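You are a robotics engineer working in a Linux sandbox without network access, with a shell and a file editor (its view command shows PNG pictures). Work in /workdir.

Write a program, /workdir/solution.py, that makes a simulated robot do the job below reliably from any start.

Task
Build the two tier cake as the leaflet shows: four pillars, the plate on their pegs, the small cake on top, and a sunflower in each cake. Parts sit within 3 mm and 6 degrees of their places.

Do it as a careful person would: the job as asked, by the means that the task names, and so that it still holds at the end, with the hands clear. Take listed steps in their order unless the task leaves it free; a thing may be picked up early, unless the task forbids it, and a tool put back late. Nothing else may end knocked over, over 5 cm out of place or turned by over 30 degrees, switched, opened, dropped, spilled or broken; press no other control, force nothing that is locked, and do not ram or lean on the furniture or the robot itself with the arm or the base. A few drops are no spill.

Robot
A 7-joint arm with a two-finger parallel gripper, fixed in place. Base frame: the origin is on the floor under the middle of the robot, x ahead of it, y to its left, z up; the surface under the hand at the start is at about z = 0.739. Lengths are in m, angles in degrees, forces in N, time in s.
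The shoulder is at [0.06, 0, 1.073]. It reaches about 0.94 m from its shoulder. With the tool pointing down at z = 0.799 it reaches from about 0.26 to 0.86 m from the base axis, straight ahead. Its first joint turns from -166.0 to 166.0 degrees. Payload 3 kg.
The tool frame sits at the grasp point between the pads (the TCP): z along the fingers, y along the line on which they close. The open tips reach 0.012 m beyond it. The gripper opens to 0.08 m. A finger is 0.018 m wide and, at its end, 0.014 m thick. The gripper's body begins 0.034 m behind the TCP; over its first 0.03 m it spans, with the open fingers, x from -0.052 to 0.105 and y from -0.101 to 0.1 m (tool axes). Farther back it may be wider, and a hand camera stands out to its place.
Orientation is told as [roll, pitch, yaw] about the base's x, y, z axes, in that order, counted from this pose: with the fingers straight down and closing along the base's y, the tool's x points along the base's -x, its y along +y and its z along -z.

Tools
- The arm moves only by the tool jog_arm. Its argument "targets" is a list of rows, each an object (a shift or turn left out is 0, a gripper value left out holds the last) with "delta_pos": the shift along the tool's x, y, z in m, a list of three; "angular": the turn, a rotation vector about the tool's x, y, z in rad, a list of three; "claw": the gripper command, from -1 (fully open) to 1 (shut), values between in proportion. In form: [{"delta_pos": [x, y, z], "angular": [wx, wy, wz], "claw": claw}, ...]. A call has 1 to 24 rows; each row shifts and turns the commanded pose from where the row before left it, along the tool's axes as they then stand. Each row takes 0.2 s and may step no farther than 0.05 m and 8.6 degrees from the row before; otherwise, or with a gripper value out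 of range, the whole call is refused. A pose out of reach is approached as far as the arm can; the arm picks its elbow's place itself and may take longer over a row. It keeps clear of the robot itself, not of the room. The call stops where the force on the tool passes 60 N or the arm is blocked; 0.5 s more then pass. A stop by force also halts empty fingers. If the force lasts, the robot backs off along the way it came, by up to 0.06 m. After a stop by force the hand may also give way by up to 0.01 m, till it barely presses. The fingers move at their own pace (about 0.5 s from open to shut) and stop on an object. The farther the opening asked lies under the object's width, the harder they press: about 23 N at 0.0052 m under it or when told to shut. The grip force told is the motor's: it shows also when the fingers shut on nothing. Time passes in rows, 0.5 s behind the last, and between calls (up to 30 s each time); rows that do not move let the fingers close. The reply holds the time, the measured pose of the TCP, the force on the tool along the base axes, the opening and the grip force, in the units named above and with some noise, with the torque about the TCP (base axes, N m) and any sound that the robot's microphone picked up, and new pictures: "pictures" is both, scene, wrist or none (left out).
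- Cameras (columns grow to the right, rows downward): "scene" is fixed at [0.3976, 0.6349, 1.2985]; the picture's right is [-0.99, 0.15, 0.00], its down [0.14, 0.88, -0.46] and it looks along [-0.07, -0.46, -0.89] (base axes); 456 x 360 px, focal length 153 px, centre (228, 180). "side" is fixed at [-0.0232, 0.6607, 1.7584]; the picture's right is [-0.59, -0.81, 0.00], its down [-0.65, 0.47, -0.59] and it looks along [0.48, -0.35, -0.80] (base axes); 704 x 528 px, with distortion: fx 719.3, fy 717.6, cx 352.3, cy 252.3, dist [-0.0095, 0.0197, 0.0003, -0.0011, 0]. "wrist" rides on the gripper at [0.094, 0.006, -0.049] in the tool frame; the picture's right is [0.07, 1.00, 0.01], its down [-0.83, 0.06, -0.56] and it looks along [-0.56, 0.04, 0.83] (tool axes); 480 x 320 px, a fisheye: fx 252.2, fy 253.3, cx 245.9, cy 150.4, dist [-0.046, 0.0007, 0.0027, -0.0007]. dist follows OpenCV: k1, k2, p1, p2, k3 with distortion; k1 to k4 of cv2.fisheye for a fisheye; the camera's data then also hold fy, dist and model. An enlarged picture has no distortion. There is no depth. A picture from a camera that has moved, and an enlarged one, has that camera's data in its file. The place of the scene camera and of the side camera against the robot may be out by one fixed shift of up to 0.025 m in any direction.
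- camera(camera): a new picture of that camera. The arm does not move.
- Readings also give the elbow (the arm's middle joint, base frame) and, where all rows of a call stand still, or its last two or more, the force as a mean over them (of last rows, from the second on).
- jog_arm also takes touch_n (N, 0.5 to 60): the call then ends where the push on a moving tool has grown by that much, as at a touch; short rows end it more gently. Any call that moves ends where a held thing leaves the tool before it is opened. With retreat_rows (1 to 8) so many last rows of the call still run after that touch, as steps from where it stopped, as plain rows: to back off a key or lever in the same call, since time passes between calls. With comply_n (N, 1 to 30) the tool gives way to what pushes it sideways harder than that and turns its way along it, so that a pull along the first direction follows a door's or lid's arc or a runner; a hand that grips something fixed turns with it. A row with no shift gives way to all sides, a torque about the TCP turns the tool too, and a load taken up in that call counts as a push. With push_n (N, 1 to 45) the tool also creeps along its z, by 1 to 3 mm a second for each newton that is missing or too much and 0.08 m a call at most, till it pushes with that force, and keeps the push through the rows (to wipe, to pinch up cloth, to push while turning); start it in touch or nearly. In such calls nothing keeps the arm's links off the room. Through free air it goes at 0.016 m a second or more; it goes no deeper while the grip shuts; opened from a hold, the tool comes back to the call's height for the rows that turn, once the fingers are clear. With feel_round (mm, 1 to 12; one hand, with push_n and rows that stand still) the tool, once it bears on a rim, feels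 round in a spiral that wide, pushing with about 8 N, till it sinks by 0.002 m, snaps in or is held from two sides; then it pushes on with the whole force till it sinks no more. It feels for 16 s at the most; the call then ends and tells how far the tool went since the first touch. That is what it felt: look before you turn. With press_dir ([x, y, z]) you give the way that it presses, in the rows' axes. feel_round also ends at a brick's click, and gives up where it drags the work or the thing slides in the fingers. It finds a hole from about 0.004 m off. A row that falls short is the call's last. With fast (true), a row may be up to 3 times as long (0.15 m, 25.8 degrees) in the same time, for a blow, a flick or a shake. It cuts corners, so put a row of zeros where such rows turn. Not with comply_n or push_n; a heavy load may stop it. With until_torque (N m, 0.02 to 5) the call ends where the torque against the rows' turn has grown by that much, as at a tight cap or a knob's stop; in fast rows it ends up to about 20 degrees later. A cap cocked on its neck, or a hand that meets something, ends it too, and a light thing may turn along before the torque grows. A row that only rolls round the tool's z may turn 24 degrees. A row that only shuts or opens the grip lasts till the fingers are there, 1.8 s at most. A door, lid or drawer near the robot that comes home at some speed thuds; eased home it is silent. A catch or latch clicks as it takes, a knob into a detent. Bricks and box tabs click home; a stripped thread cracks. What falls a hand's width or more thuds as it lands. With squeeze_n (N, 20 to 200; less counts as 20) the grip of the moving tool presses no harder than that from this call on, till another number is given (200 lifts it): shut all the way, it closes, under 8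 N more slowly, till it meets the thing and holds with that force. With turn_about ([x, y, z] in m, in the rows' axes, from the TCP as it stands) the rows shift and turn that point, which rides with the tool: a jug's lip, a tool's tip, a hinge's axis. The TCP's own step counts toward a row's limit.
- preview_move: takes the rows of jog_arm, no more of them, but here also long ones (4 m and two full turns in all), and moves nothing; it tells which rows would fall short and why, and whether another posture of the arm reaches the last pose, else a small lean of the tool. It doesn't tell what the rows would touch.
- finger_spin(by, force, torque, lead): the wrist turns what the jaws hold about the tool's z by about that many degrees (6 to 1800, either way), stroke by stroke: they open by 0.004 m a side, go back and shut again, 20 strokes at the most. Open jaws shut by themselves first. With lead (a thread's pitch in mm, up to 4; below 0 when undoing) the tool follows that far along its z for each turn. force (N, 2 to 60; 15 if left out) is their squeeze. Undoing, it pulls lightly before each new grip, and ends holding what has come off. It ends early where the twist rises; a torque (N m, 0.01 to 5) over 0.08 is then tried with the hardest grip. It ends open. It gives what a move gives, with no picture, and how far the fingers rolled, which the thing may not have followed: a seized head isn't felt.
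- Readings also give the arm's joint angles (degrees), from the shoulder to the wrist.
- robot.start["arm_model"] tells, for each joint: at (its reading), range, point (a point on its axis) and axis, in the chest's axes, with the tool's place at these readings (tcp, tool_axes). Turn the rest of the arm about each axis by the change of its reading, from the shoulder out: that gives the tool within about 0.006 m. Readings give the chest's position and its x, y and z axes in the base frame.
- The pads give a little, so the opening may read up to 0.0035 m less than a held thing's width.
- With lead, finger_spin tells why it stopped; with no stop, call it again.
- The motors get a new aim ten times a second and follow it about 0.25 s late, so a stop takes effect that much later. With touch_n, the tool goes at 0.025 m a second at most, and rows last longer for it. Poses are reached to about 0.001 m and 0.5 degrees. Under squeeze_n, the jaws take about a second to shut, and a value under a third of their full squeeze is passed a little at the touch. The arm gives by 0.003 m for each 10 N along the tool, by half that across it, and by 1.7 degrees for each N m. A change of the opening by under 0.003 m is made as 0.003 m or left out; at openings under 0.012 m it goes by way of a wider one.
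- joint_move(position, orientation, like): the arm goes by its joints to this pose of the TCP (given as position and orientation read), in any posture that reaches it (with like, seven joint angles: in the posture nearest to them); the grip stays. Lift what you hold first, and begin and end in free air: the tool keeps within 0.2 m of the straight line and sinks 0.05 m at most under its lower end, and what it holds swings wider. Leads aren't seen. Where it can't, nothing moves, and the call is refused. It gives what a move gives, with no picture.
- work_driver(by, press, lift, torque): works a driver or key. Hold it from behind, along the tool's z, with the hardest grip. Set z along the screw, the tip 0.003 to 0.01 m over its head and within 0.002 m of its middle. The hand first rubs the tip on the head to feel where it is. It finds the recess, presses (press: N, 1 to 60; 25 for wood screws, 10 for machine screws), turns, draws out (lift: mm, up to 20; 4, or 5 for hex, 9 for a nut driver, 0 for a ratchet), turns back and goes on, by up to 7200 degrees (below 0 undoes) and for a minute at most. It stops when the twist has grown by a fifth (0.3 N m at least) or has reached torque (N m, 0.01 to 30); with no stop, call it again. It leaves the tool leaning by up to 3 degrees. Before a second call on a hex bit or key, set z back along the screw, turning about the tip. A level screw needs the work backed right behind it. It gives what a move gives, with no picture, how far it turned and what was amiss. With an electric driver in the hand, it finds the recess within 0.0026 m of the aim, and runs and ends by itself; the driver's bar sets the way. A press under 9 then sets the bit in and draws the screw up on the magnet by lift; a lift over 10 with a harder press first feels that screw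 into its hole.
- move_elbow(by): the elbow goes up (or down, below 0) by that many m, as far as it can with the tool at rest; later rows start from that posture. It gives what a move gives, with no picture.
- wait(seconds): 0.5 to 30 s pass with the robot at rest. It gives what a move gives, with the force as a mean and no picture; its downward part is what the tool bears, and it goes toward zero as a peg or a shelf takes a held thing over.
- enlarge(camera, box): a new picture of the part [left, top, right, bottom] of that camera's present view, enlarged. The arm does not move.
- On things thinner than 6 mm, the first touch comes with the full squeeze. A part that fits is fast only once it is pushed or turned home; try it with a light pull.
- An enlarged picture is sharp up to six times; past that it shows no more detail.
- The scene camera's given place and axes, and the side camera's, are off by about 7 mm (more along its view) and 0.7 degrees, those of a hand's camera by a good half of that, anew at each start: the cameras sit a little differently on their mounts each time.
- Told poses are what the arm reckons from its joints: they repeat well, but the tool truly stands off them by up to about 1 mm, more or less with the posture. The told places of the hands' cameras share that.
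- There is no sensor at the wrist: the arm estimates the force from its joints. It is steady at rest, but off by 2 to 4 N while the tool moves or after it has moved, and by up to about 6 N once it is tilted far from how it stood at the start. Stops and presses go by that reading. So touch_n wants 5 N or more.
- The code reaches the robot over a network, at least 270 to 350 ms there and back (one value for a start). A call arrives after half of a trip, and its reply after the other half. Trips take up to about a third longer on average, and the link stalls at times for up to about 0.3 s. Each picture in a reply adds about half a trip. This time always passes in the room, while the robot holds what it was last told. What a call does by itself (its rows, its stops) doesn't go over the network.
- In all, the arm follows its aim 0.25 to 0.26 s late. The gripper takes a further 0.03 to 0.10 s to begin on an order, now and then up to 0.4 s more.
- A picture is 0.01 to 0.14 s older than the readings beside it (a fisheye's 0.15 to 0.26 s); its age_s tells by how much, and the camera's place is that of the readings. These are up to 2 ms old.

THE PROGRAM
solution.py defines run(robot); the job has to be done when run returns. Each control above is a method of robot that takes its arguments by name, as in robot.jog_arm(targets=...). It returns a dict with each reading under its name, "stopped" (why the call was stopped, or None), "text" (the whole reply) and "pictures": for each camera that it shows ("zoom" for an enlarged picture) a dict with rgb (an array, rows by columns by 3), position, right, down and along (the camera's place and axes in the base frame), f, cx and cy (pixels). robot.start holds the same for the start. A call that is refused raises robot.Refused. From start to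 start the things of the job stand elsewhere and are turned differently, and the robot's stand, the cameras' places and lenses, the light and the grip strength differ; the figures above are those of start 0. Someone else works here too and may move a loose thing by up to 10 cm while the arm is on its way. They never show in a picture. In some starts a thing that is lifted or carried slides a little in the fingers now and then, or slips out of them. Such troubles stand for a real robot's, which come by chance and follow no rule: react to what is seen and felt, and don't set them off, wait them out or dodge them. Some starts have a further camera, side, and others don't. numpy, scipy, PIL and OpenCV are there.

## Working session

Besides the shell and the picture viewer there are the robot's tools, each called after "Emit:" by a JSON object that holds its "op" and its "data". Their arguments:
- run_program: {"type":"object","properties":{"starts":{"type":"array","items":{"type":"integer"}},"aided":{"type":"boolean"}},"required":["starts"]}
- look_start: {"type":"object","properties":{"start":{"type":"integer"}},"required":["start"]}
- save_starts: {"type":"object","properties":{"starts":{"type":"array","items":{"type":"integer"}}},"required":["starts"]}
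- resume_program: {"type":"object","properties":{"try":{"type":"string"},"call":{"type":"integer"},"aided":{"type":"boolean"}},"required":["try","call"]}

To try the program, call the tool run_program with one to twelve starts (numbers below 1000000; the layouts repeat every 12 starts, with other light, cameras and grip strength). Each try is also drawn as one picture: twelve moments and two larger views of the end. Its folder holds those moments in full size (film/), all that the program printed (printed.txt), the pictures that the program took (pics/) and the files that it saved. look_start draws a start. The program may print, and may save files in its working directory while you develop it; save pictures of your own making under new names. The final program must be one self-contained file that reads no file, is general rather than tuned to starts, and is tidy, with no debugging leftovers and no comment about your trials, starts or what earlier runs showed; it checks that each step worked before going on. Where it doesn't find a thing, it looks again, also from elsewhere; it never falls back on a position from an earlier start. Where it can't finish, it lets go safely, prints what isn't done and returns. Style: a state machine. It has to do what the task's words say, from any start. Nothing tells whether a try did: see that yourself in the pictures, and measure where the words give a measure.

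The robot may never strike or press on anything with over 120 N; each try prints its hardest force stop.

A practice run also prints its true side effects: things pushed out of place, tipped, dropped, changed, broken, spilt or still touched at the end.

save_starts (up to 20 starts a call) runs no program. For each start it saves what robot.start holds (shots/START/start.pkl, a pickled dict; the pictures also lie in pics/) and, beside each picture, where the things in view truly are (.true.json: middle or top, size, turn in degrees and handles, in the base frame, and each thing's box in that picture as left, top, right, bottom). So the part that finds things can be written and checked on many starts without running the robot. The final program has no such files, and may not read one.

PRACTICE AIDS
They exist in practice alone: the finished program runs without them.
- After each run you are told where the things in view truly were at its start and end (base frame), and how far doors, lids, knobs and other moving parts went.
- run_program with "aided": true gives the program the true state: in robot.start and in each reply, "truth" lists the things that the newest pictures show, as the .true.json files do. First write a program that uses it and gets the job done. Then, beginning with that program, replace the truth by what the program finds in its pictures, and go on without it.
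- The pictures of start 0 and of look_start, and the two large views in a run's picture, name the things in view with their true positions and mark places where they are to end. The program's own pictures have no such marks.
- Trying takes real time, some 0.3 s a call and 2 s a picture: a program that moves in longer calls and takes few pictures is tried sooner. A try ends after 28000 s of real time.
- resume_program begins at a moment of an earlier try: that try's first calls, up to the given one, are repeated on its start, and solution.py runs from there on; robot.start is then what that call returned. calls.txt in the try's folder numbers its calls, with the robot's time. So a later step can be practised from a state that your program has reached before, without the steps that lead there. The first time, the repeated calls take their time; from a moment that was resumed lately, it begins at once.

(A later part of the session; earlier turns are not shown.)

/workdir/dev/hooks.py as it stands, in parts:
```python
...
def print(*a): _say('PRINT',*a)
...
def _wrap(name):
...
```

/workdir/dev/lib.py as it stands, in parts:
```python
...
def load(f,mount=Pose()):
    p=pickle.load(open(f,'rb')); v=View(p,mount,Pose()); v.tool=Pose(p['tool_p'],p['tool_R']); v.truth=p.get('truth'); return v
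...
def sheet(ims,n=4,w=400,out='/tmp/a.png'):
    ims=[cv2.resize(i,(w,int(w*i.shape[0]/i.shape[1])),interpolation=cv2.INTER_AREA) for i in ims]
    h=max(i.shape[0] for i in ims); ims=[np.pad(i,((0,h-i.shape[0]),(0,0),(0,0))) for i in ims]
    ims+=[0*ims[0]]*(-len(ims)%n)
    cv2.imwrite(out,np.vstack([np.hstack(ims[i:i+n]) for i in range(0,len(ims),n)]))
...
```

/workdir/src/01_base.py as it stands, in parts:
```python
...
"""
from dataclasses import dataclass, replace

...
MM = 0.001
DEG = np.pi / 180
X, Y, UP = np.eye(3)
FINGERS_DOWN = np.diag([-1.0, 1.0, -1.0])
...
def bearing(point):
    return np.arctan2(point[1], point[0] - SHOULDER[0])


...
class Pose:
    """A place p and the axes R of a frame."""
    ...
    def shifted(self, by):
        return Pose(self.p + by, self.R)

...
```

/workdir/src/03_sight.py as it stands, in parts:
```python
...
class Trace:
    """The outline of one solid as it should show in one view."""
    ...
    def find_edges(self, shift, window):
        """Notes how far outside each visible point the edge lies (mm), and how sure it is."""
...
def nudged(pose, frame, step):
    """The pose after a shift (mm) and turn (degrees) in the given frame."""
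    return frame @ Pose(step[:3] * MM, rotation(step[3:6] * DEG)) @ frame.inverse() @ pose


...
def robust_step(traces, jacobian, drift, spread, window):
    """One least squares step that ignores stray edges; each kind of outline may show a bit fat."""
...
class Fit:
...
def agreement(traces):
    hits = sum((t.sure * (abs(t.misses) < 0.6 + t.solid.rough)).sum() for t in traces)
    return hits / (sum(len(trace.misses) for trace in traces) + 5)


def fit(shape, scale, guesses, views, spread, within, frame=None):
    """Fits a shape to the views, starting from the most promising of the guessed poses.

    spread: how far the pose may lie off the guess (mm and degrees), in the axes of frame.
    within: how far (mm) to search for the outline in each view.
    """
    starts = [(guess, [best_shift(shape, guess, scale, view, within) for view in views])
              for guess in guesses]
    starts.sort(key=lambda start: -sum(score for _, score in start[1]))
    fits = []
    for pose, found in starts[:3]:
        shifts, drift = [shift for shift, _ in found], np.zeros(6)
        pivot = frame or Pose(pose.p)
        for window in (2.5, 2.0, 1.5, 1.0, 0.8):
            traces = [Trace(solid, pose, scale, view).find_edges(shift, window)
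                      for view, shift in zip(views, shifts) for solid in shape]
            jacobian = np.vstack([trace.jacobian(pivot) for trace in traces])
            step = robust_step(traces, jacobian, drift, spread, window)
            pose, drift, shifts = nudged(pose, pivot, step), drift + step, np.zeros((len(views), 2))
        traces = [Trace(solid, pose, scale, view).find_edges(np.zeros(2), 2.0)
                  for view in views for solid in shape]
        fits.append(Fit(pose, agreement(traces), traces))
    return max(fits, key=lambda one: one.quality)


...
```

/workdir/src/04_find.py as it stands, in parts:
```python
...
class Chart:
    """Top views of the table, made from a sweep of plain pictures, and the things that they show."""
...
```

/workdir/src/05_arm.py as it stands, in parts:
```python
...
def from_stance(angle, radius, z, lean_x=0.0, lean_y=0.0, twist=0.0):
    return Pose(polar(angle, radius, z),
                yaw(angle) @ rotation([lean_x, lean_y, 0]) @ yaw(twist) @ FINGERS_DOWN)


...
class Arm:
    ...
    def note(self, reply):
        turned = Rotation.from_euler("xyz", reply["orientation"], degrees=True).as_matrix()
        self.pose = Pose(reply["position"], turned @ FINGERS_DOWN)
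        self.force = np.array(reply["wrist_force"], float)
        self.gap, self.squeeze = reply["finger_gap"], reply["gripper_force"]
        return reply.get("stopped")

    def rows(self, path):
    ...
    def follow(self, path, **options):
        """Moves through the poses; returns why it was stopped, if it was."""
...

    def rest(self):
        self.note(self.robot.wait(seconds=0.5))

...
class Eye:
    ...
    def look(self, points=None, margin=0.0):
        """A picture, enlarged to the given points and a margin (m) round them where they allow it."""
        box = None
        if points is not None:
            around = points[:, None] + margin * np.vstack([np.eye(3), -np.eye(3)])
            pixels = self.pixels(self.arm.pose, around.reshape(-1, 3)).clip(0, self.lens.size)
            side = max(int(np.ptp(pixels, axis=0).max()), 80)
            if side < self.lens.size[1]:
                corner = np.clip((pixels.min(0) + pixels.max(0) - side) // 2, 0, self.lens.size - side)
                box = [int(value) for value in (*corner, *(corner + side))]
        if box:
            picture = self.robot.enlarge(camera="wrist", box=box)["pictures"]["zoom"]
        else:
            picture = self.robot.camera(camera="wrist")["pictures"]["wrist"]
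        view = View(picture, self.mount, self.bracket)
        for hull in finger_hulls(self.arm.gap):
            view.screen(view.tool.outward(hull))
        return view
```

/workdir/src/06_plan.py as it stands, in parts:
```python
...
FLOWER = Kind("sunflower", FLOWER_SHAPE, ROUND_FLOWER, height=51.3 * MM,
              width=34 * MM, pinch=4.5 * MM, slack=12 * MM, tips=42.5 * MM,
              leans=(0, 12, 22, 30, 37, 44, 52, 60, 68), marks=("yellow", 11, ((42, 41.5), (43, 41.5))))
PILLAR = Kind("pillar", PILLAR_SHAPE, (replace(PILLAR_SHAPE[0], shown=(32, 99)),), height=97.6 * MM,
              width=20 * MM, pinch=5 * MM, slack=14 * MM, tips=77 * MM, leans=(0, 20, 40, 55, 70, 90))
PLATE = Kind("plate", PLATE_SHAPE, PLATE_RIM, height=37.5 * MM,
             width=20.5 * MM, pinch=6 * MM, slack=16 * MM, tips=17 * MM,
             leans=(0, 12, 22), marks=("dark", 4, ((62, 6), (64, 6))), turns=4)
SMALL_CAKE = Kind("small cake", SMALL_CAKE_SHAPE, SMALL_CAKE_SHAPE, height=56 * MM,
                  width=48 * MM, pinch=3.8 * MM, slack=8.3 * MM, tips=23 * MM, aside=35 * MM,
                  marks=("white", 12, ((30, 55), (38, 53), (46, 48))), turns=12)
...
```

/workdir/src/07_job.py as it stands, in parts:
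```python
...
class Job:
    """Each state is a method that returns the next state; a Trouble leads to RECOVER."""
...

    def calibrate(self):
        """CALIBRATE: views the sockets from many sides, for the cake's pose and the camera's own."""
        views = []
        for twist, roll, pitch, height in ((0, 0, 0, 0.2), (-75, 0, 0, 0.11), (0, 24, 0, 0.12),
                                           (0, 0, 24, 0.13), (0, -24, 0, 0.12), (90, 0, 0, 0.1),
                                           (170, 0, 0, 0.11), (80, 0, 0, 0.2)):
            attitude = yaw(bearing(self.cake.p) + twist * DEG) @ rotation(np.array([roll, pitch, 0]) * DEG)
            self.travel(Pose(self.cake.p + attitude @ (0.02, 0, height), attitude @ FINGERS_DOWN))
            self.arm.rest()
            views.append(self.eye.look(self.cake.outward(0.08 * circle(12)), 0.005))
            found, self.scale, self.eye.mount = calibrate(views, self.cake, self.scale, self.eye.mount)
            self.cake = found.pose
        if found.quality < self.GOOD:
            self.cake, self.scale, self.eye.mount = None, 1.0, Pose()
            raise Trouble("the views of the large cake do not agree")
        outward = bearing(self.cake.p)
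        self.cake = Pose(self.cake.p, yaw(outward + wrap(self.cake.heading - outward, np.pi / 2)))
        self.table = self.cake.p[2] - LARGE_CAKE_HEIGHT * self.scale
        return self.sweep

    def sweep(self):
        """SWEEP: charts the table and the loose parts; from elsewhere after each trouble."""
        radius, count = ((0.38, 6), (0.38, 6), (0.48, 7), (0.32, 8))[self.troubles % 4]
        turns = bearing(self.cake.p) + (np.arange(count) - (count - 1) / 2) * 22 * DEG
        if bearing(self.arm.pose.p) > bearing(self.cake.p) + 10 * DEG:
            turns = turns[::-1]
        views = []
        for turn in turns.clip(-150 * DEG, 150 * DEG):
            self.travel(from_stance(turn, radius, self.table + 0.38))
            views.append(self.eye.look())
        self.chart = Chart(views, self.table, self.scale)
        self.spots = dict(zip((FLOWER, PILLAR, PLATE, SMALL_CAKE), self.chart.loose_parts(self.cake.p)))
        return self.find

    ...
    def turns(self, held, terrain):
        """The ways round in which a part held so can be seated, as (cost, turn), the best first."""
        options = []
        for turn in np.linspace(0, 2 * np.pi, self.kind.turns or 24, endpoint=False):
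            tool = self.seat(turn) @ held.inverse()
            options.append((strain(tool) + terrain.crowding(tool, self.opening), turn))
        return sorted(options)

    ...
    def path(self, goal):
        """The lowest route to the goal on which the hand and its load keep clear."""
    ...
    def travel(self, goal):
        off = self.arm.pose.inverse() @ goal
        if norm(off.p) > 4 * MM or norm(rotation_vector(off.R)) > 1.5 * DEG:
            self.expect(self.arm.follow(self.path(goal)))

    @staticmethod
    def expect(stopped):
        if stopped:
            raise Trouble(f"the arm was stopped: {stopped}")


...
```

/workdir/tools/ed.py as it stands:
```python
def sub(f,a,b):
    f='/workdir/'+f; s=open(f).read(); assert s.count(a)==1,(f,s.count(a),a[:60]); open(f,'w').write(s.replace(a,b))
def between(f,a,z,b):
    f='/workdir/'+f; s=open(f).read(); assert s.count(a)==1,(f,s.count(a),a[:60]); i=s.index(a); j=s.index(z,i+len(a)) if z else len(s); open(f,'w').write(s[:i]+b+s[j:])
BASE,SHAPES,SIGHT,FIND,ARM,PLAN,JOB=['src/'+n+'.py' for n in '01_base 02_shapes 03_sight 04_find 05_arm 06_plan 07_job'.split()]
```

```bash
cd /workdir && cat dev/hooks.py dev/replay.py dev/lib.py tools/show.py tools/chart.py tools/ed.py tools/mont.py dev/d1.py dev/d2.py; ls runs | head -100; ls shots | head -50
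```

```text
# ======================= DEV HOOKS =======================
import pickle as _pk, time as _time, traceback as _tb
np.set_printoptions(precision=2,suppress=True,linewidth=250)
_LOG=[]; _CLK=[0.]; _TRUTH={}
def _say(*a): _LOG.append('%6.1f '%_CLK[0]+' '.join(str(x) for x in a))
_print=print
def print(*a): _say('PRINT',*a)
class _Rec:
    def __init__(s,r): s.r=r; s.start=r.start; s.Refused=r.Refused; s.tape=[('start',None,s.strip(r.start))]; s.truth(r.start)
    def strip(s,r): return dict(r,pictures={k:{a:b for a,b in p.items() if a!='rgb'} for k,p in r.get('pictures',{}).items()})
    def truth(s,r):
        for t in r.get('truth') or []:
            L=_TRUTH.setdefault(t['name'],[]); c=np.array(t['centre'])
            if not any(norm(c-x)<.0016 for x in L):
                L.append(c)
                if _CLK[0]>0: _say('    true',t['name'],t['centre'],'yaw',t['yaw'],'tilt',t['tilt'],t['foot_top_z'])
    def __getattr__(s,n):
        def call(**k):
            r=getattr(s.r,n)(**k); s.tape.append((n,k,s.strip(r))); _CLK[0]=r.get('clock',_CLK[0])
            if 'position' in r:
                extra=[l for l in r['text'].split('\n') if l.split(':')[0] not in('clock','position','orientation','wrist_force','moment','finger_gap','gripper_force','joint angles','elbow','chest position','chest axes','mean force',"joints allow a turn about the tool's z of")]
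                _say(' #%d'%(len(s.tape)-1),n[:4],len(k.get('targets',[])),{a:b for a,b in k.items() if a!='targets'} or '',r['position'],r['orientation'],'F',r['wrist_force'],'gap',r['finger_gap'],r['gripper_force'],(r['stopped'] or '')[:90],extra or '')
            elif n=='preview_move' and 'short' in r['text']: _say('  preview',r['text'][:200])
            s.truth(r); return r
        return call
def _report(F):
    d={}
    for t in F.traces: d.setdefault(t.solid.profile[0][0],[]).append(t)
    return f"q {F.quality:.2f} p {F.pose.p*1e3} tilt {swing(UP,F.pose.axis)[:2]/DEG} hd {F.pose.heading/DEG:.1f} "+' '.join(f"{k}:{agreement(v):.2f}/{sum(len(t.sure) for t in v)}" for k,v in d.items())
_fit=fit; _NF=[0]; _ONFIT=[]
def fit(shape,scale,guesses,views,*a,**k):
    import sys
    F=_fit(shape,scale,guesses,views,*a,**k); _NF[0]+=1; who=sys._getframe(1).f_code.co_name
    _say('  fit%d'%_NF[0],who,_report(F),'moved',(F.pose.p-guesses[0].p)*1e3)
    for f in _ONFIT: f(_NF[0],who,F,(shape,scale,guesses,views)+a,k)
    return F
def _wrap(name):
    f=getattr(Job,name)
    def g(s,*a,**k):
        if name!='check_grip':
            _say('STATE',name,s.step and s.step.name,'call',len(s.robot.tape)-1)
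            if name in('find','carry','insert','release','pick','verify','recover'):
                d={k:v for k,v in s.__dict__.items() if k not in('robot','arm','eye','chart','spots','built')}
                _SNAP[len(s.robot.tape)-1]=(name,_flat(d),_flat({k.name:v for k,v in s.spots.items()}),_flat({STEPS.index(k):v for k,v in s.built.items()}),_flat(s.eye.mount),_flat(s.eye.bracket),s.chart and s.chart.fixtures)
        r=f(s,*a,**k)
        if name=='calibrate': _say('  CAL',s.cake.p*1e3,s.cake.heading/DEG,'S %.4f'%s.scale,'table %.4f'%s.table,s.eye.mount.p*1e3,rotation_vector(s.eye.mount.R)/DEG)
        if name=='check_grip' and s.held: _say('  held',s.held.p*1e3,'axis',s.held.axis[:2]/DEG,'tcp in part',s.held.inverse().p*1e3/s.scale)
        if name=='verify' and s.built: p=list(s.built.values())[-1]; _say('  BUILT',list(s.built)[-1].name,p.p*1e3/s.scale,'tilt %.1f'%(p.tilt/DEG),'hd %.1f'%(p.heading/DEG))
        return r
    g.__name__=name; setattr(Job,name,g)
_SNAP={}
def _flat(x): return ('P',x.p,x.R) if isinstance(x,Pose) else {k:_flat(v) for k,v in x.items()} if isinstance(x,dict) else [_flat(v) for v in x] if isinstance(x,list) else x
def _full(x): return Pose(x[1],x[2]) if isinstance(x,tuple) and len(x)==3 and isinstance(x[0],str) else {k:_full(v) for k,v in x.items()} if isinstance(x,dict) else [_full(v) for v in x] if isinstance(x,list) else x
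for _n,_f in list(vars(Job).items()):
    if _n=='check_grip' or (callable(_f) and (_f.__doc__ or '').split(':')[0].isupper()): _wrap(_n)
def _resume(rec,folder,call):
    name,d,spots,built,mount,bracket,fix=_pk.load(open(f'/workdir/runs/{folder}/snap.pkl','rb'))[call] if isinstance(folder,str) else _pk.loads(folder)
    if 'position' not in rec.start: rec.start=rec.wait(seconds=.5)
    j=Job(rec); j.__dict__.update(_full(d)); j.spots={k:_full(spots[k.name]) for k in(FLOWER,PILLAR,PLATE,SMALL_CAKE)}
    j.built={STEPS[k]:_full(v) for k,v in built.items()}; j.eye.mount=_full(mount); j.eye.bracket=_full(bracket)
    j.chart=Chart([],j.table,j.scale); j.chart.fixtures=fix; j.survey=getattr(j,name); return j
_START=Job
def run(robot):
    rec=_Rec(robot)
    try: _START(rec).run()
    except StopIteration: pass
    except Exception: _say('CRASH',_tb.format_exc())
    finally:
        if not hasattr(type(robot),'offline_tape'):
            _pk.dump(rec.tape,open('tape.pkl','wb')); _pk.dump(_SNAP,open('snap.pkl','wb')); open('log.txt','w').write('\n'.join(_LOG)+'\n')
"""replay(folder, onfit, code=None): runs a try's program again on its recorded replies"""
import pickle, glob, cv2, sys, types, numpy as np
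class Tape:
    offline_tape=True
    class Refused(Exception): pass
    def __init__(s,D):
        s.t=pickle.load(open(D+'/tape.pkl','rb')); s.i=0; s.start=s.t[0][2]
        s.files=[f for f in sorted(glob.glob(D+'/pics/*.png')) if '/000_' not in f]; s.k=0; s.last=s.start
    def __getattr__(s,n):
        def call(**k):
            pic=n in('camera','enlarge')
            if s.i+1>=len(s.t): raise StopIteration
            if not pic and s.t[s.i+1][0]!=n: return s.last if n!='preview_move' else {'text':''}
            s.i+=1
            while pic and s.t[s.i][0] not in('camera','enlarge'):
                s.i+=1
                if s.i>=len(s.t): raise StopIteration
            r=s.t[s.i][2]
            if 'position' in r: s.last=r
            r=dict(r,pictures={a:dict(p) for a,p in r['pictures'].items()})
            for p in r['pictures'].values(): p['rgb']=cv2.imread(s.files[s.k])[...,::-1]; s.k+=1
            return r
        return call
def current(): return ''.join(open(f).read() for f in sorted(glob.glob('/workdir/src/*.py')))+open('/workdir/dev/hooks.py').read()
def module(code):
    m=types.ModuleType('sol'); sys.modules['sol']=m; exec(compile(code,'sol','exec'),m.__dict__); return m
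def replay(D,onfit=None,code=None,prep=None):
    m=module(code or open(D+'/solution.py').read())
    if onfit: m._ONFIT.append(onfit)
    if prep: prep(m)
    m.run(Tape(D)); return m
import glob, pickle, sys, time, os
for _f in sorted(glob.glob('/workdir/src/*.py')): exec(compile(open(_f).read(),_f,'exec'))
np.set_printoptions(precision=2,suppress=True,linewidth=200)
def load(f,mount=Pose()):
    p=pickle.load(open(f,'rb')); v=View(p,mount,Pose()); v.tool=Pose(p['tool_p'],p['tool_R']); v.truth=p.get('truth'); return v
def draw(view,traces):
    im=view.rgb[...,::-1].astype(np.uint8).copy(); im[view.free==0]//=2
    for t in traces:
        if t.view is not view: continue
        for q,m,s in zip(t.pixels,t.misses,t.sure):
            cv2.circle(im,tuple(int(x) for x in np.round(q*16)),20,(255,0,255) if s>.5 and abs(m)<.6+t.solid.rough else (0,0,255) if s>.5 else (255,128,0),-1,cv2.LINE_AA,4)
    return im
def sheet(ims,n=4,w=400,out='/tmp/a.png'):
    ims=[cv2.resize(i,(w,int(w*i.shape[0]/i.shape[1])),interpolation=cv2.INTER_AREA) for i in ims]
    h=max(i.shape[0] for i in ims); ims=[np.pad(i,((0,h-i.shape[0]),(0,0),(0,0))) for i in ims]
    ims+=[0*ims[0]]*(-len(ims)%n)
    cv2.imwrite(out,np.vstack([np.hstack(ims[i:i+n]) for i in range(0,len(ims),n)]))
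def report(F):
    d={}
    for t in F.traces: d.setdefault(t.solid.profile[0],[]).append(t)
    return f"q {F.quality:.2f} p {F.pose.p*1e3} tilt {swing(UP,F.pose.axis)[:2]/DEG} hd {F.pose.heading/DEG:.1f} "+' '.join(f"{k}:{agreement(v):.2f}/{np.median(np.concatenate([t.misses[t.sure>.5] for t in v]+[[0]])):.2f}" for k,v in d.items())
def tune(F,S):
    d={}
    for t in F.traces: d.setdefault(t.solid.profile,[]).append(t)
    for prof,ts in d.items():
        A=[];b=[]
        pr=np.array(prof,float)
        for t in ts:
            fr=F.pose@Pose(t.solid.at.p*S,t.solid.at.R); k=t.sure>.6
            P=fr.inward(t.points[k])/S*1e3; N=t.normals[k]@fr.R; r=norm(P[:,:2]); nr=(N[:,:2]*P[:,:2]).sum(1)/r
            j=norm(np.c_[r,P[:,2]][:,None]-pr).argmin(1); a=np.zeros((len(r),len(pr),2)); a[np.arange(len(r)),j]=np.c_[nr,N[:,2]]
            A.append(a.reshape(len(r),2*len(pr))); b.append(t.misses[k]/S)
        A=np.vstack(A); b=np.concatenate(b); w=np.ones(len(b))
        for i in range(20):
            x=np.linalg.solve((A.T*w)@A+.3*np.eye(A.shape[1]),(A.T*w)@b); w=1/(1+((b-A@x)/(.2+ts[0].solid.rough))**2)
        print('   ',[(round(float(u),2),round(float(v),2),int(n)) for (u,v),n in zip(pr+x.reshape(-1,2),(A[:,::2]!=0).sum(0))],'mad %.2f'%np.median(abs(b-A@x)))
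# show.py run:fit,fit,... run:fit ...  -> /tmp/a.png
import sys; sys.path.insert(0,'/workdir/dev'); exec(open('/workdir/dev/lib.py').read())
from replay import *
ims=[]
for a in sys.argv[1:]:
    D,ns=a.split(':'); ns=[int(n) for n in ns.split(',')]
    def on(n,who,F,args,k):
        if n in ns:
            for v in args[3]: im=draw(v,F.traces); cv2.putText(im,f'{D} {n} {who} {F.quality:.2f}',(5,20),0,.6,(0,255,0),2); ims.append(im)
        if n>=max(ns): raise StopIteration
    replay('/workdir/runs/'+D,on)
sheet(ims,min(4,len(ims)),380)
# chart.py run ... : terrain and spots after the first sweep, with the current code
import sys; sys.path.insert(0,'/workdir/dev'); exec(open('/workdir/dev/lib.py').read())
from replay import *
ims=[]
for D in sys.argv[1:]:
    def prep(m):
        def find(j):
            T=j.terrain(); im=cv2.applyColorMap(np.clip((T.grown[0]-j.table)/.15*255,0,255).astype(np.uint8),cv2.COLORMAP_VIRIDIS)
            for k,sp in j.spots.items():
                for i,p in enumerate(sp): c=j.chart.cells(p.p[None])[0]; cv2.putText(im,k.name[:2]+str(i),(int(c[1]),int(c[0])),0,.35,(255,255,255),1)
            for n,L in m._TRUTH.items():
                for c in j.chart.cells(np.array(L)): cv2.circle(im,(int(c[1]),int(c[0])),2,(0,0,255),-1)
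            c=j.chart.cells(j.cake.p[None])[0]; im=np.pad(im,((200,200),(200,200),(0,0)))[c[0]:c[0]+400,c[1]:c[1]+400].copy()
            cv2.putText(im,D,(5,15),0,.5,(0,255,0),1); ims.append(im); raise StopIteration
        m.Job.find=find
    m=replay('/workdir/runs/'+D,None,current(),prep); print([l for l in m._LOG if 'CRASH' in l] or '',end='')
sheet(ims,min(4,len(ims)),400,'/tmp/b.png')
def sub(f,a,b):
    f='/workdir/'+f; s=open(f).read(); assert s.count(a)==1,(f,s.count(a),a[:60]); open(f,'w').write(s.replace(a,b))
def between(f,a,z,b):
    f='/workdir/'+f; s=open(f).read(); assert s.count(a)==1,(f,s.count(a),a[:60]); i=s.index(a); j=s.index(z,i+len(a)) if z else len(s); open(f,'w').write(s[:i]+b+s[j:])
BASE,SHAPES,SIGHT,FIND,ARM,PLAN,JOB=['src/'+n+'.py' for n in '01_base 02_shapes 03_sight 04_find 05_arm 06_plan 07_job'.split()]
import sys
from PIL import Image, ImageDraw
# usage: mont.py out ncols width files...
out,n,W=sys.argv[1],int(sys.argv[2]),int(sys.argv[3])
fs=sys.argv[4:]
ims=[Image.open(f).convert('RGB') for f in fs]
ims=[im.resize((W,int(im.height*W/im.width)),Image.LANCZOS) for im in ims]
h=max(i.height for i in ims)
M=Image.new('RGB',(W*n,h*((len(ims)+n-1)//n)))
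for i,im in enumerate(ims):
    ImageDraw.Draw(im).text((3,3),'/'.join(fs[i].split('/')[-3:])[-40:],fill=(255,0,255))
    M.paste(im,((i%n)*W,(i//n)*h))
M.save(out)
def _find(j):
    _say('SPOTS',{k.name:[np.round(p.p*1e3) for p in v] for k,v in j.spots.items()})
    for name,k in (('red velvet top tier',6),('white separator plate',5),('white cake pillar',1),('sunflower pick',0)):
        Job.step=STEPS[k]
        for c in list(_TRUTH[name])[:4:3 if k==1 else 1]:
            p=j.inspect(Pose(c-UP*j.kind.height*j.scale/2+[.004,-.004,.003]))
            _say('RESULT',name,p and ((p.outward(UP*j.kind.height*j.scale/2)-c)*1e3,round(p.tilt/DEG,1)))
Job.find=_find
def _survey(j):
    a=j.arm; r=j.robot
    def q(tag): x=r.tape[-1][2]; _say('Q',tag,x['joint angles'],x['elbow'],x['position'],x['orientation'],x['stopped'])
    def jm(*st):
        g=from_stance(*st); e=Rotation.from_matrix(g.R@FINGERS_DOWN).as_euler('xyz',degrees=True)
        try: a.note(r.joint_move(position=g.p.tolist(),orientation=e.tolist(),like=[st[0]/DEG,0,0,120,0,60,-(st[5] if len(st)>5 else 0)/DEG])); q('jm %s'%g.p.round(4).tolist())
        except r.Refused as x: _say('Q refused',x)
    jm(123*DEG,.38,1.12)
    for k in range(3): a.rest(); q('rest')
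    a.follow(route(a.pose,from_stance(40*DEG,.36,.975),0)); q('rows')
    for k in range(3): a.rest(); q('rest')
    a.note(r.move_elbow(by=.1)); q('elbow'); _say('Q',r.tape[-1][2]['text'][:100].replace('\n',' '))
    a.follow(route(a.pose,from_stance(25*DEG,.6,.975),0)); q('rows')
    a.note(r.move_elbow(by=.1)); q('elbow')
    jm(92*DEG,.7,.975); jm(108*DEG,.7,.975); jm(115*DEG,.7,.975); jm(100*DEG,.8,.9,0,-.35,np.pi); jm(68*DEG,.52,1.0); jm(68*DEG,.52,1.02)
    _say('Q',{k:(p['position']) for k,p in r.start['pictures'].items()})
Job.survey=_survey
002_start8
004_start0
005_start0
006_start0
007_start0
008_start0
008_start9
009_start0
010_start0
011_start0
011_start9
012_start12
012_start13
012_start14
012_start15
012_start16
012_start17
012_start18
012_start19
012_start20
012_start21
012_start22
012_start23
013_start0
014_start2
015_start2
016_start48
016_start49
016_start50
016_start51
016_start52
016_start53
016_start54
016_start55
016_start56
016_start57
016_start58
016_start59
017_start49
0
1
10
11
12
13
14
15
16
17
18
19
2
20
21
22
23
3
30
31
32
35
4
42
43
44
47
5
6
7
8
9
```

View /workdir/start0/pics/000_side.png

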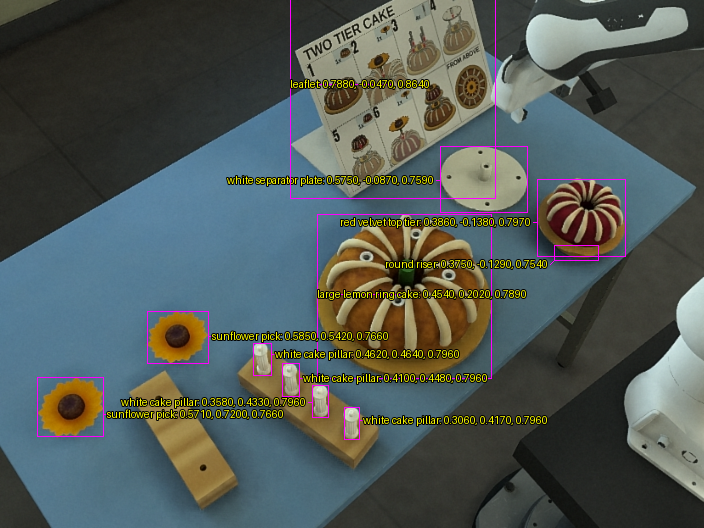

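```bash
cd /workdir && cat > /tmp/v.py <<'E'
exec(open('/workdir/dev/lib.py').read())
D=pickle.load(open('dev/sweeps.pkl','rb'))
ims=[]
for s in (48,52,53,59):
    vs=D[s][0]
    print(s,len(vs),D[s][1:4],{k:len(v) for k,v in D[s][4].items()})
    for p,f in vs: ims.append(np.asarray(p['rgb'])[...,::-1].astype(np.uint8))
sheet(ims,6,320)
E
python /tmp/v.py
```

```text
48 6 (np.float64(0.7397694974657534), np.float64(1.0316506068255207), array([0.45, 0.2 , 0.84])) {'large lemon ring cake': 1, 'white cake pillar': 4, 'sunflower pick': 2, 'white separator plate': 1, 'red velvet top tier': 1, 'leaflet': 1, 'round riser': 1, 'pillar block': 1, 'flower block': 1}
52 6 (np.float64(0.7321974623328199), np.float64(0.9759175714468161), array([0.34, 0.46, 0.83])) {'large lemon ring cake': 1, 'white cake pillar': 4, 'sunflower pick': 2, 'white separator plate': 1, 'red velvet top tier': 1, 'pillar block': 1, 'flower block': 1, 'leaflet': 1, 'round riser': 1}
53 6 (np.float64(0.7383656680435805), np.float64(0.9923705011432103), array([0.56, 0.16, 0.83])) {'large lemon ring cake': 1, 'white cake pillar': 4, 'sunflower pick': 2, 'white separator plate': 1, 'red velvet top tier': 1, 'pillar block': 1, 'flower block': 1, 'leaflet': 1, 'round riser': 1}
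59 6 (np.float64(0.7417067495042601), np.float64(1.038402997139856), array([0.52, 0.38, 0.84])) {'large lemon ring cake': 1, 'white cake pillar': 4, 'sunflower pick': 2, 'white separator plate': 1, 'red velvet top tier': 1, 'flower block': 1, 'pillar block': 1, 'leaflet': 1, 'round riser': 1}
```

View /tmp/a.png

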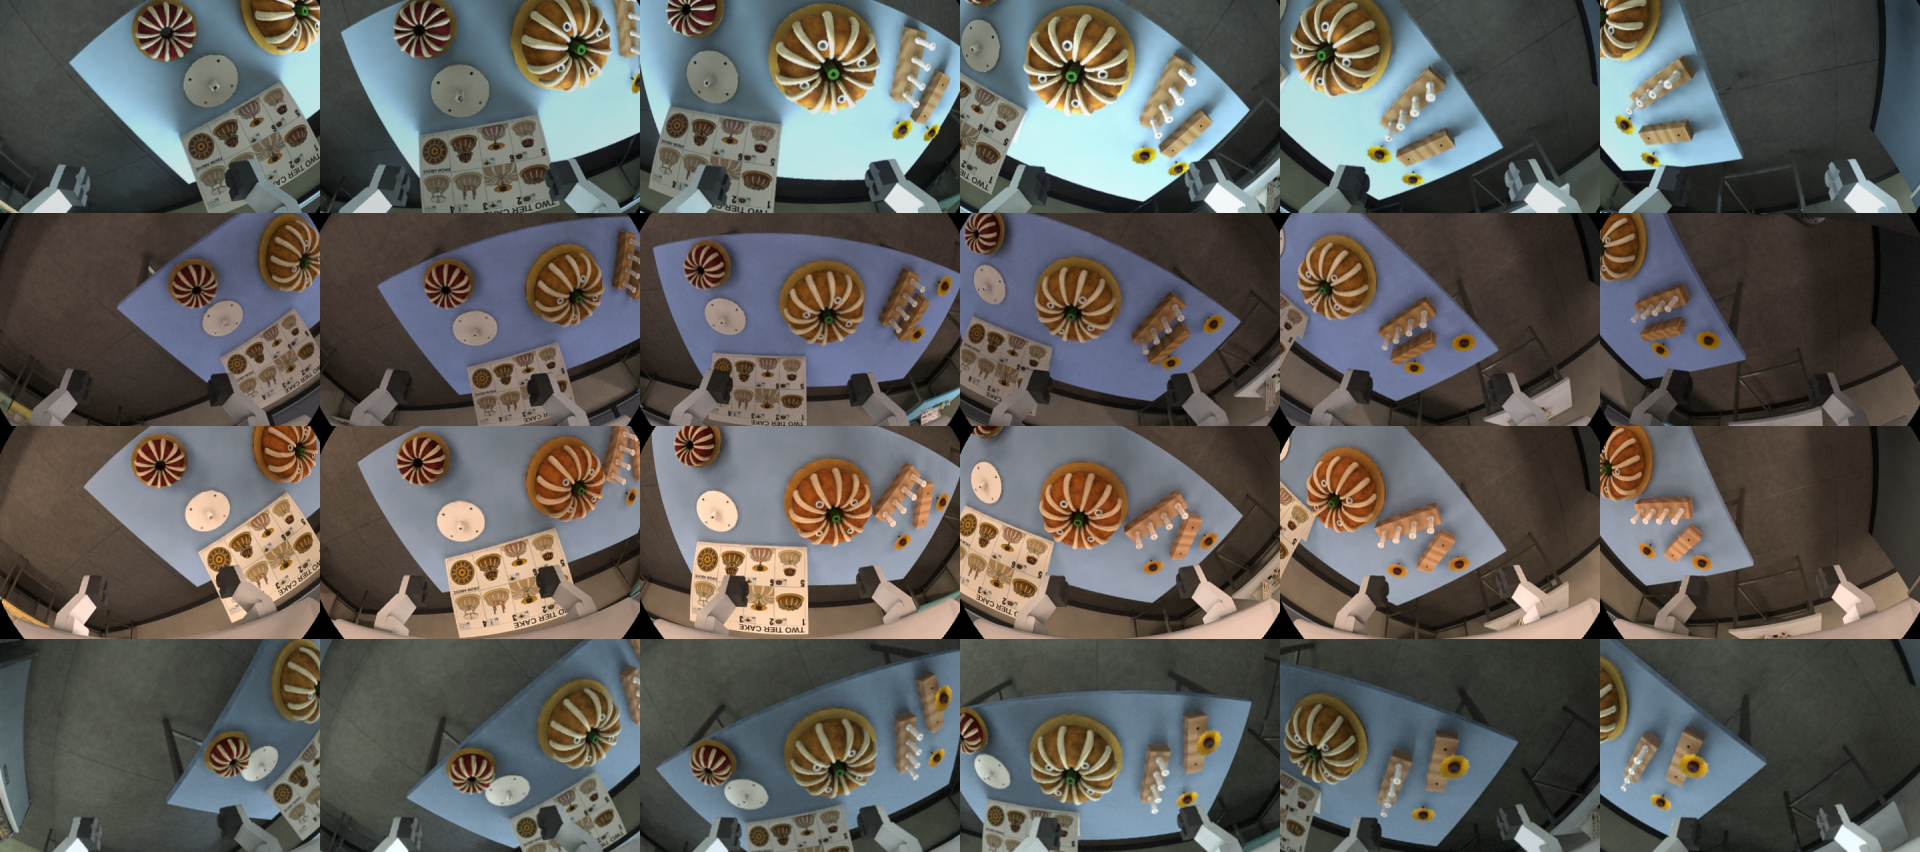

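```bash
cd /workdir && cat > /tmp/e.py <<'E'
exec(open('/workdir/tools/ed.py').read())
between(SIGHT,'''    fits = []
    for pose, found in starts[:3]:''','''def calibrate(''','''    spread = np.r_[spread, np.full(3 * len(views), 0.6 if len(views) > 1 else 0.01)]
    fits = []
    for pose, found in starts[:3]:
        shifts, drift = [shift for shift, _ in found], np.zeros(len(spread))
        pivot = frame or Pose(pose.p)
        for window in (2.5, 2.0, 1.5, 1.0, 0.8, None):
            traces = [Trace(solid, pose.shifted(slip * MM), scale, view).find_edges(shift, window or 2.0)
                      for view, shift, slip in zip(views, shifts, drift[6:].reshape(-1, 3)) for solid in shape]
            if window:
                jacobian = np.vstack([np.c_[t.jacobian(pivot), np.kron([t.view is v for v in views], t.normals)]
                                      for t in traces])
                step = robust_step(traces, jacobian, drift, spread, window)
                pose, drift, shifts = nudged(pose, pivot, step), drift + step, np.zeros((len(views), 2))
        fits.append(Fit(pose, agreement(traces), traces))
    return max(fits, key=lambda one: one.quality)


''')
sub(SIGHT,'''    within: how far (mm) to search for the outline in each view.
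''','''    within: how far (mm) to search for the outline in each view.
    Of several views each may slip a little, since the arm does not know its pose exactly.
''')
sub(ARM,'''        self.gap, self.squeeze = reply["finger_gap"], reply["gripper_force"]
''','''        self.gap, self.squeeze = reply["finger_gap"], reply["gripper_force"]
        self.joints = reply["joint angles"]
''')
sub(ARM,'''    def rest(self):''','''    def raise_elbow(self):
        """Brings back an elbow that has wandered off to one side; the tool stays where it is."""
        if abs(self.joints[2]) > 20:
            angles = Rotation.from_matrix(self.pose.R @ FINGERS_DOWN).as_euler("xyz", degrees=True)
            like = [min(bearing(self.pose.p) / DEG, 95), self.joints[1], 0, *self.joints[3:]]
            with suppress(self.robot.Refused):
                self.note(self.robot.joint_move(position=self.pose.p.tolist(), orientation=angles.tolist(),
                                                like=[float(angle) for angle in like]))

    def rest(self):''')
sub(BASE,'from dataclasses','from contextlib import suppress\nfrom dataclasses')
sub(ARM,'''        box = None
''','''        self.arm.rest()
        box = None
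''')
sub(JOB,'''            self.arm.rest()
''','')
sub(JOB,'''            self.expect(self.arm.follow(self.path(goal)))
''','''            self.expect(self.arm.follow(self.path(goal)))
            self.arm.raise_elbow()
''')
sub(JOB,'turns.clip(-150 * DEG, 150 * DEG)','turns - max(0, turns.max() - 108 * DEG)')
E
python /tmp/e.py; python - <<'E'
import pickle
t=pickle.load(open('/workdir/runs/016_start48/tape.pkl','rb'))
print(t[0][2].keys())
for x in t[0][2]['truth']: print(x)
E
cat > dev/d3.py <<'E'
def _sweep(j):
    """SWEEP: from truth"""
    for b in (-35,35):
        j.travel(from_stance(bearing(j.cake.p)+b*DEG,.38,j.table+.38)); j.eye.look()
    j.chart=Chart([],j.table,j.scale); j.spots={}
    for name,k in (('red velvet top tier',SMALL_CAKE),('white separator plate',PLATE),('white cake pillar',PILLAR),('sunflower pick',FLOWER)):
        j.spots[k]=[Pose(c-UP*k.height*j.scale/2+[.003,-.003,.002]) for c in sorted(_TRUTH[name],key=reach)]
    return j.find
Job.sweep=_sweep; _wrap('sweep')
E
./mk dev/d3.py
```

```text
dict_keys(['stopped', 'text', 'clock', 'position', 'orientation', 'wrist_force', 'moment', 'finger_gap', 'gripper_force', 'joint angles', 'elbow', 'chest position', 'chest axes', 'truth', 'pictures', 'arm_model'])
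{'name': 'large lemon ring cake', 'centre': [0.454, 0.202, 0.789], 'size': [0.286, 0.286, 0.099], 'yaw': -96.0, 'tilt': 0, 'foot_top_z': [0.739, 0.838]}
{'name': 'white cake pillar', 'centre': [0.306, 0.417, 0.796], 'size': [0.021, 0.021, 0.101], 'yaw': 109.0, 'tilt': 0, 'foot_top_z': [0.745, 0.846]}
{'name': 'white cake pillar', 'centre': [0.358, 0.433, 0.796], 'size': [0.021, 0.021, 0.101], 'yaw': -37.0, 'tilt': 0, 'foot_top_z': [0.745, 0.846]}
{'name': 'white cake pillar', 'centre': [0.41, 0.448, 0.796], 'size': [0.021, 0.021, 0.101], 'yaw': -4.0, 'tilt': 0, 'foot_top_z': [0.745, 0.846]}
{'name': 'white cake pillar', 'centre': [0.462, 0.464, 0.796], 'size': [0.021, 0.021, 0.101], 'yaw': 155.0, 'tilt': 0, 'foot_top_z': [0.745, 0.846]}
{'name': 'sunflower pick', 'centre': [0.585, 0.542, 0.766], 'size': [0.089, 0.085, 0.053], 'yaw': 171.0, 'tilt': 0, 'foot_top_z': [0.739, 0.793]}
{'name': 'white separator plate', 'centre': [0.575, -0.087, 0.759], 'size': [0.162, 0.162, 0.039], 'yaw': -82.0, 'tilt': 0, 'foot_top_z': [0.739, 0.778]}
{'name': 'red velvet top tier', 'centre': [0.386, -0.138, 0.797], 'size': [0.15, 0.15, 0.058], 'yaw': 104.0, 'tilt': 0, 'foot_top_z': [0.768, 0.826]}
{'name': 'sunflower pick', 'centre': [0.571, 0.72, 0.766], 'size': [0.089, 0.085, 0.053], 'yaw': -130.0, 'tilt': 0, 'foot_top_z': [0.739, 0.793]}
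{'name': 'leaflet', 'centre': [0.788, -0.047, 0.864], 'size': [0.395, 0.181, 0.249], 'yaw': -86.0, 'tilt': 0, 'foot_top_z': [0.739, 0.989]}
{'name': 'round riser', 'centre': [0.375, -0.129, 0.754], 'size': [0.095, 0.095, 0.029], 'yaw': -88.0, 'tilt': 0, 'foot_top_z': [0.739, 0.768]}
```

Emit:
{"op": "run_program", "data": {"starts": [2,5], "aided": true}}

```text
start 2: the program ran to its end; ended at 144 s after 85 calls; force stops 0; side effects: tc flower0 is still touched; picture: runs/018_start2/film.png
truly, at the start (base frame, m): large lemon ring cake middle [0.326, 0.396, 0.785], turned -67.0 degrees; white cake pillar middle [0.163, 0.547, 0.792], turned 34.0 degrees; white cake pillar middle [0.21, 0.573, 0.792], turned -147.0 degrees; white cake pillar middle [0.256, 0.6, 0.792], turned -168.0 degrees; white cake pillar middle [0.303, 0.626, 0.792], turned 162.0 degrees; sunflower pick middle [-0.034, 0.696, 0.762], turned 100.0 degrees; white separator plate middle [0.664, 0.132, 0.755], turned -113.0 degrees; red velvet top tier middle [0.47, 0.007, 0.793], turned -146.0 degrees; sunflower pick middle [0.07, 0.779, 0.762], turned 13.0 degrees; flower block middle [0.095, 0.652, 0.755], turned -52.0 degrees; pillar block middle [0.233, 0.587, 0.755], turned -60.0 degrees
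truly, at the end (base frame, m): large lemon ring cake middle [0.327, 0.397, 0.784], turned -67.0 degrees; white cake pillar middle [0.163, 0.547, 0.792], turned 34.0 degrees; white cake pillar middle [0.21, 0.573, 0.792], turned -147.0 degrees; white cake pillar middle [0.256, 0.6, 0.792], turned -168.0 degrees; white cake pillar middle [0.303, 0.626, 0.792], turned 162.0 degrees; sunflower pick middle [0.318, 0.388, 0.839], turned 64.0 degrees; white separator plate middle [0.664, 0.132, 0.755], turned -113.0 degrees; red velvet top tier middle [0.47, 0.007, 0.793], turned -146.0 degrees; sunflower pick middle [0.07, 0.779, 0.762], turned 13.0 degrees; pillar block middle [0.233, 0.587, 0.755], turned -60.0 degrees; flower block middle [0.095, 0.652, 0.755], turned -52.0 degrees; leaflet middle [0.716, 0.464, 0.867], turned -51.0 degrees

start 5: the program ran to its end; ended at 115 s after 66 calls; force stops 0; side effects: none; picture: runs/018_start5/film.png
truly, at the start (base frame, m): large lemon ring cake middle [0.56, 0.161, 0.785], turned -82.0 degrees; white cake pillar middle [0.422, 0.411, 0.792], turned -175.0 degrees; white cake pillar middle [0.47, 0.39, 0.792], turned 141.0 degrees; white cake pillar middle [0.518, 0.369, 0.792], turned -17.0 degrees; white cake pillar middle [0.566, 0.349, 0.792], turned 94.0 degrees; sunflower pick middle [0.484, 0.63, 0.763], turned -163.0 degrees; white separator plate middle [0.608, -0.203, 0.756], turned 174.0 degrees; red velvet top tier middle [0.374, -0.219, 0.795], turned -65.0 degrees; sunflower pick middle [0.686, 0.495, 0.763], turned 14.0 degrees; round riser middle [0.393, -0.21, 0.752], turned -79.0 degrees; pillar block middle [0.494, 0.38, 0.757], turned -114.0 degrees
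truly, at the end (base frame, m): large lemon ring cake middle [0.56, 0.161, 0.785], turned -82.0 degrees; white cake pillar middle [0.422, 0.411, 0.792], turned -175.0 degrees; white cake pillar middle [0.47, 0.39, 0.792], turned 141.0 degrees; white cake pillar middle [0.518, 0.369, 0.792], turned -17.0 degrees; white cake pillar middle [0.566, 0.349, 0.792], turned 94.0 degrees; sunflower pick middle [0.646, 0.323, 0.757], turned 36.0 degrees; white separator plate middle [0.608, -0.203, 0.756], turned 174.0 degrees; red velvet top tier middle [0.374, -0.219, 0.795], turned -65.0 degrees; sunflower pick middle [0.686, 0.495, 0.763], turned 14.0 degrees; pillar block middle [0.494, 0.38, 0.757], turned -114.0 degrees; flower block middle [0.524, 0.537, 0.757], turned -71.0 degrees
```

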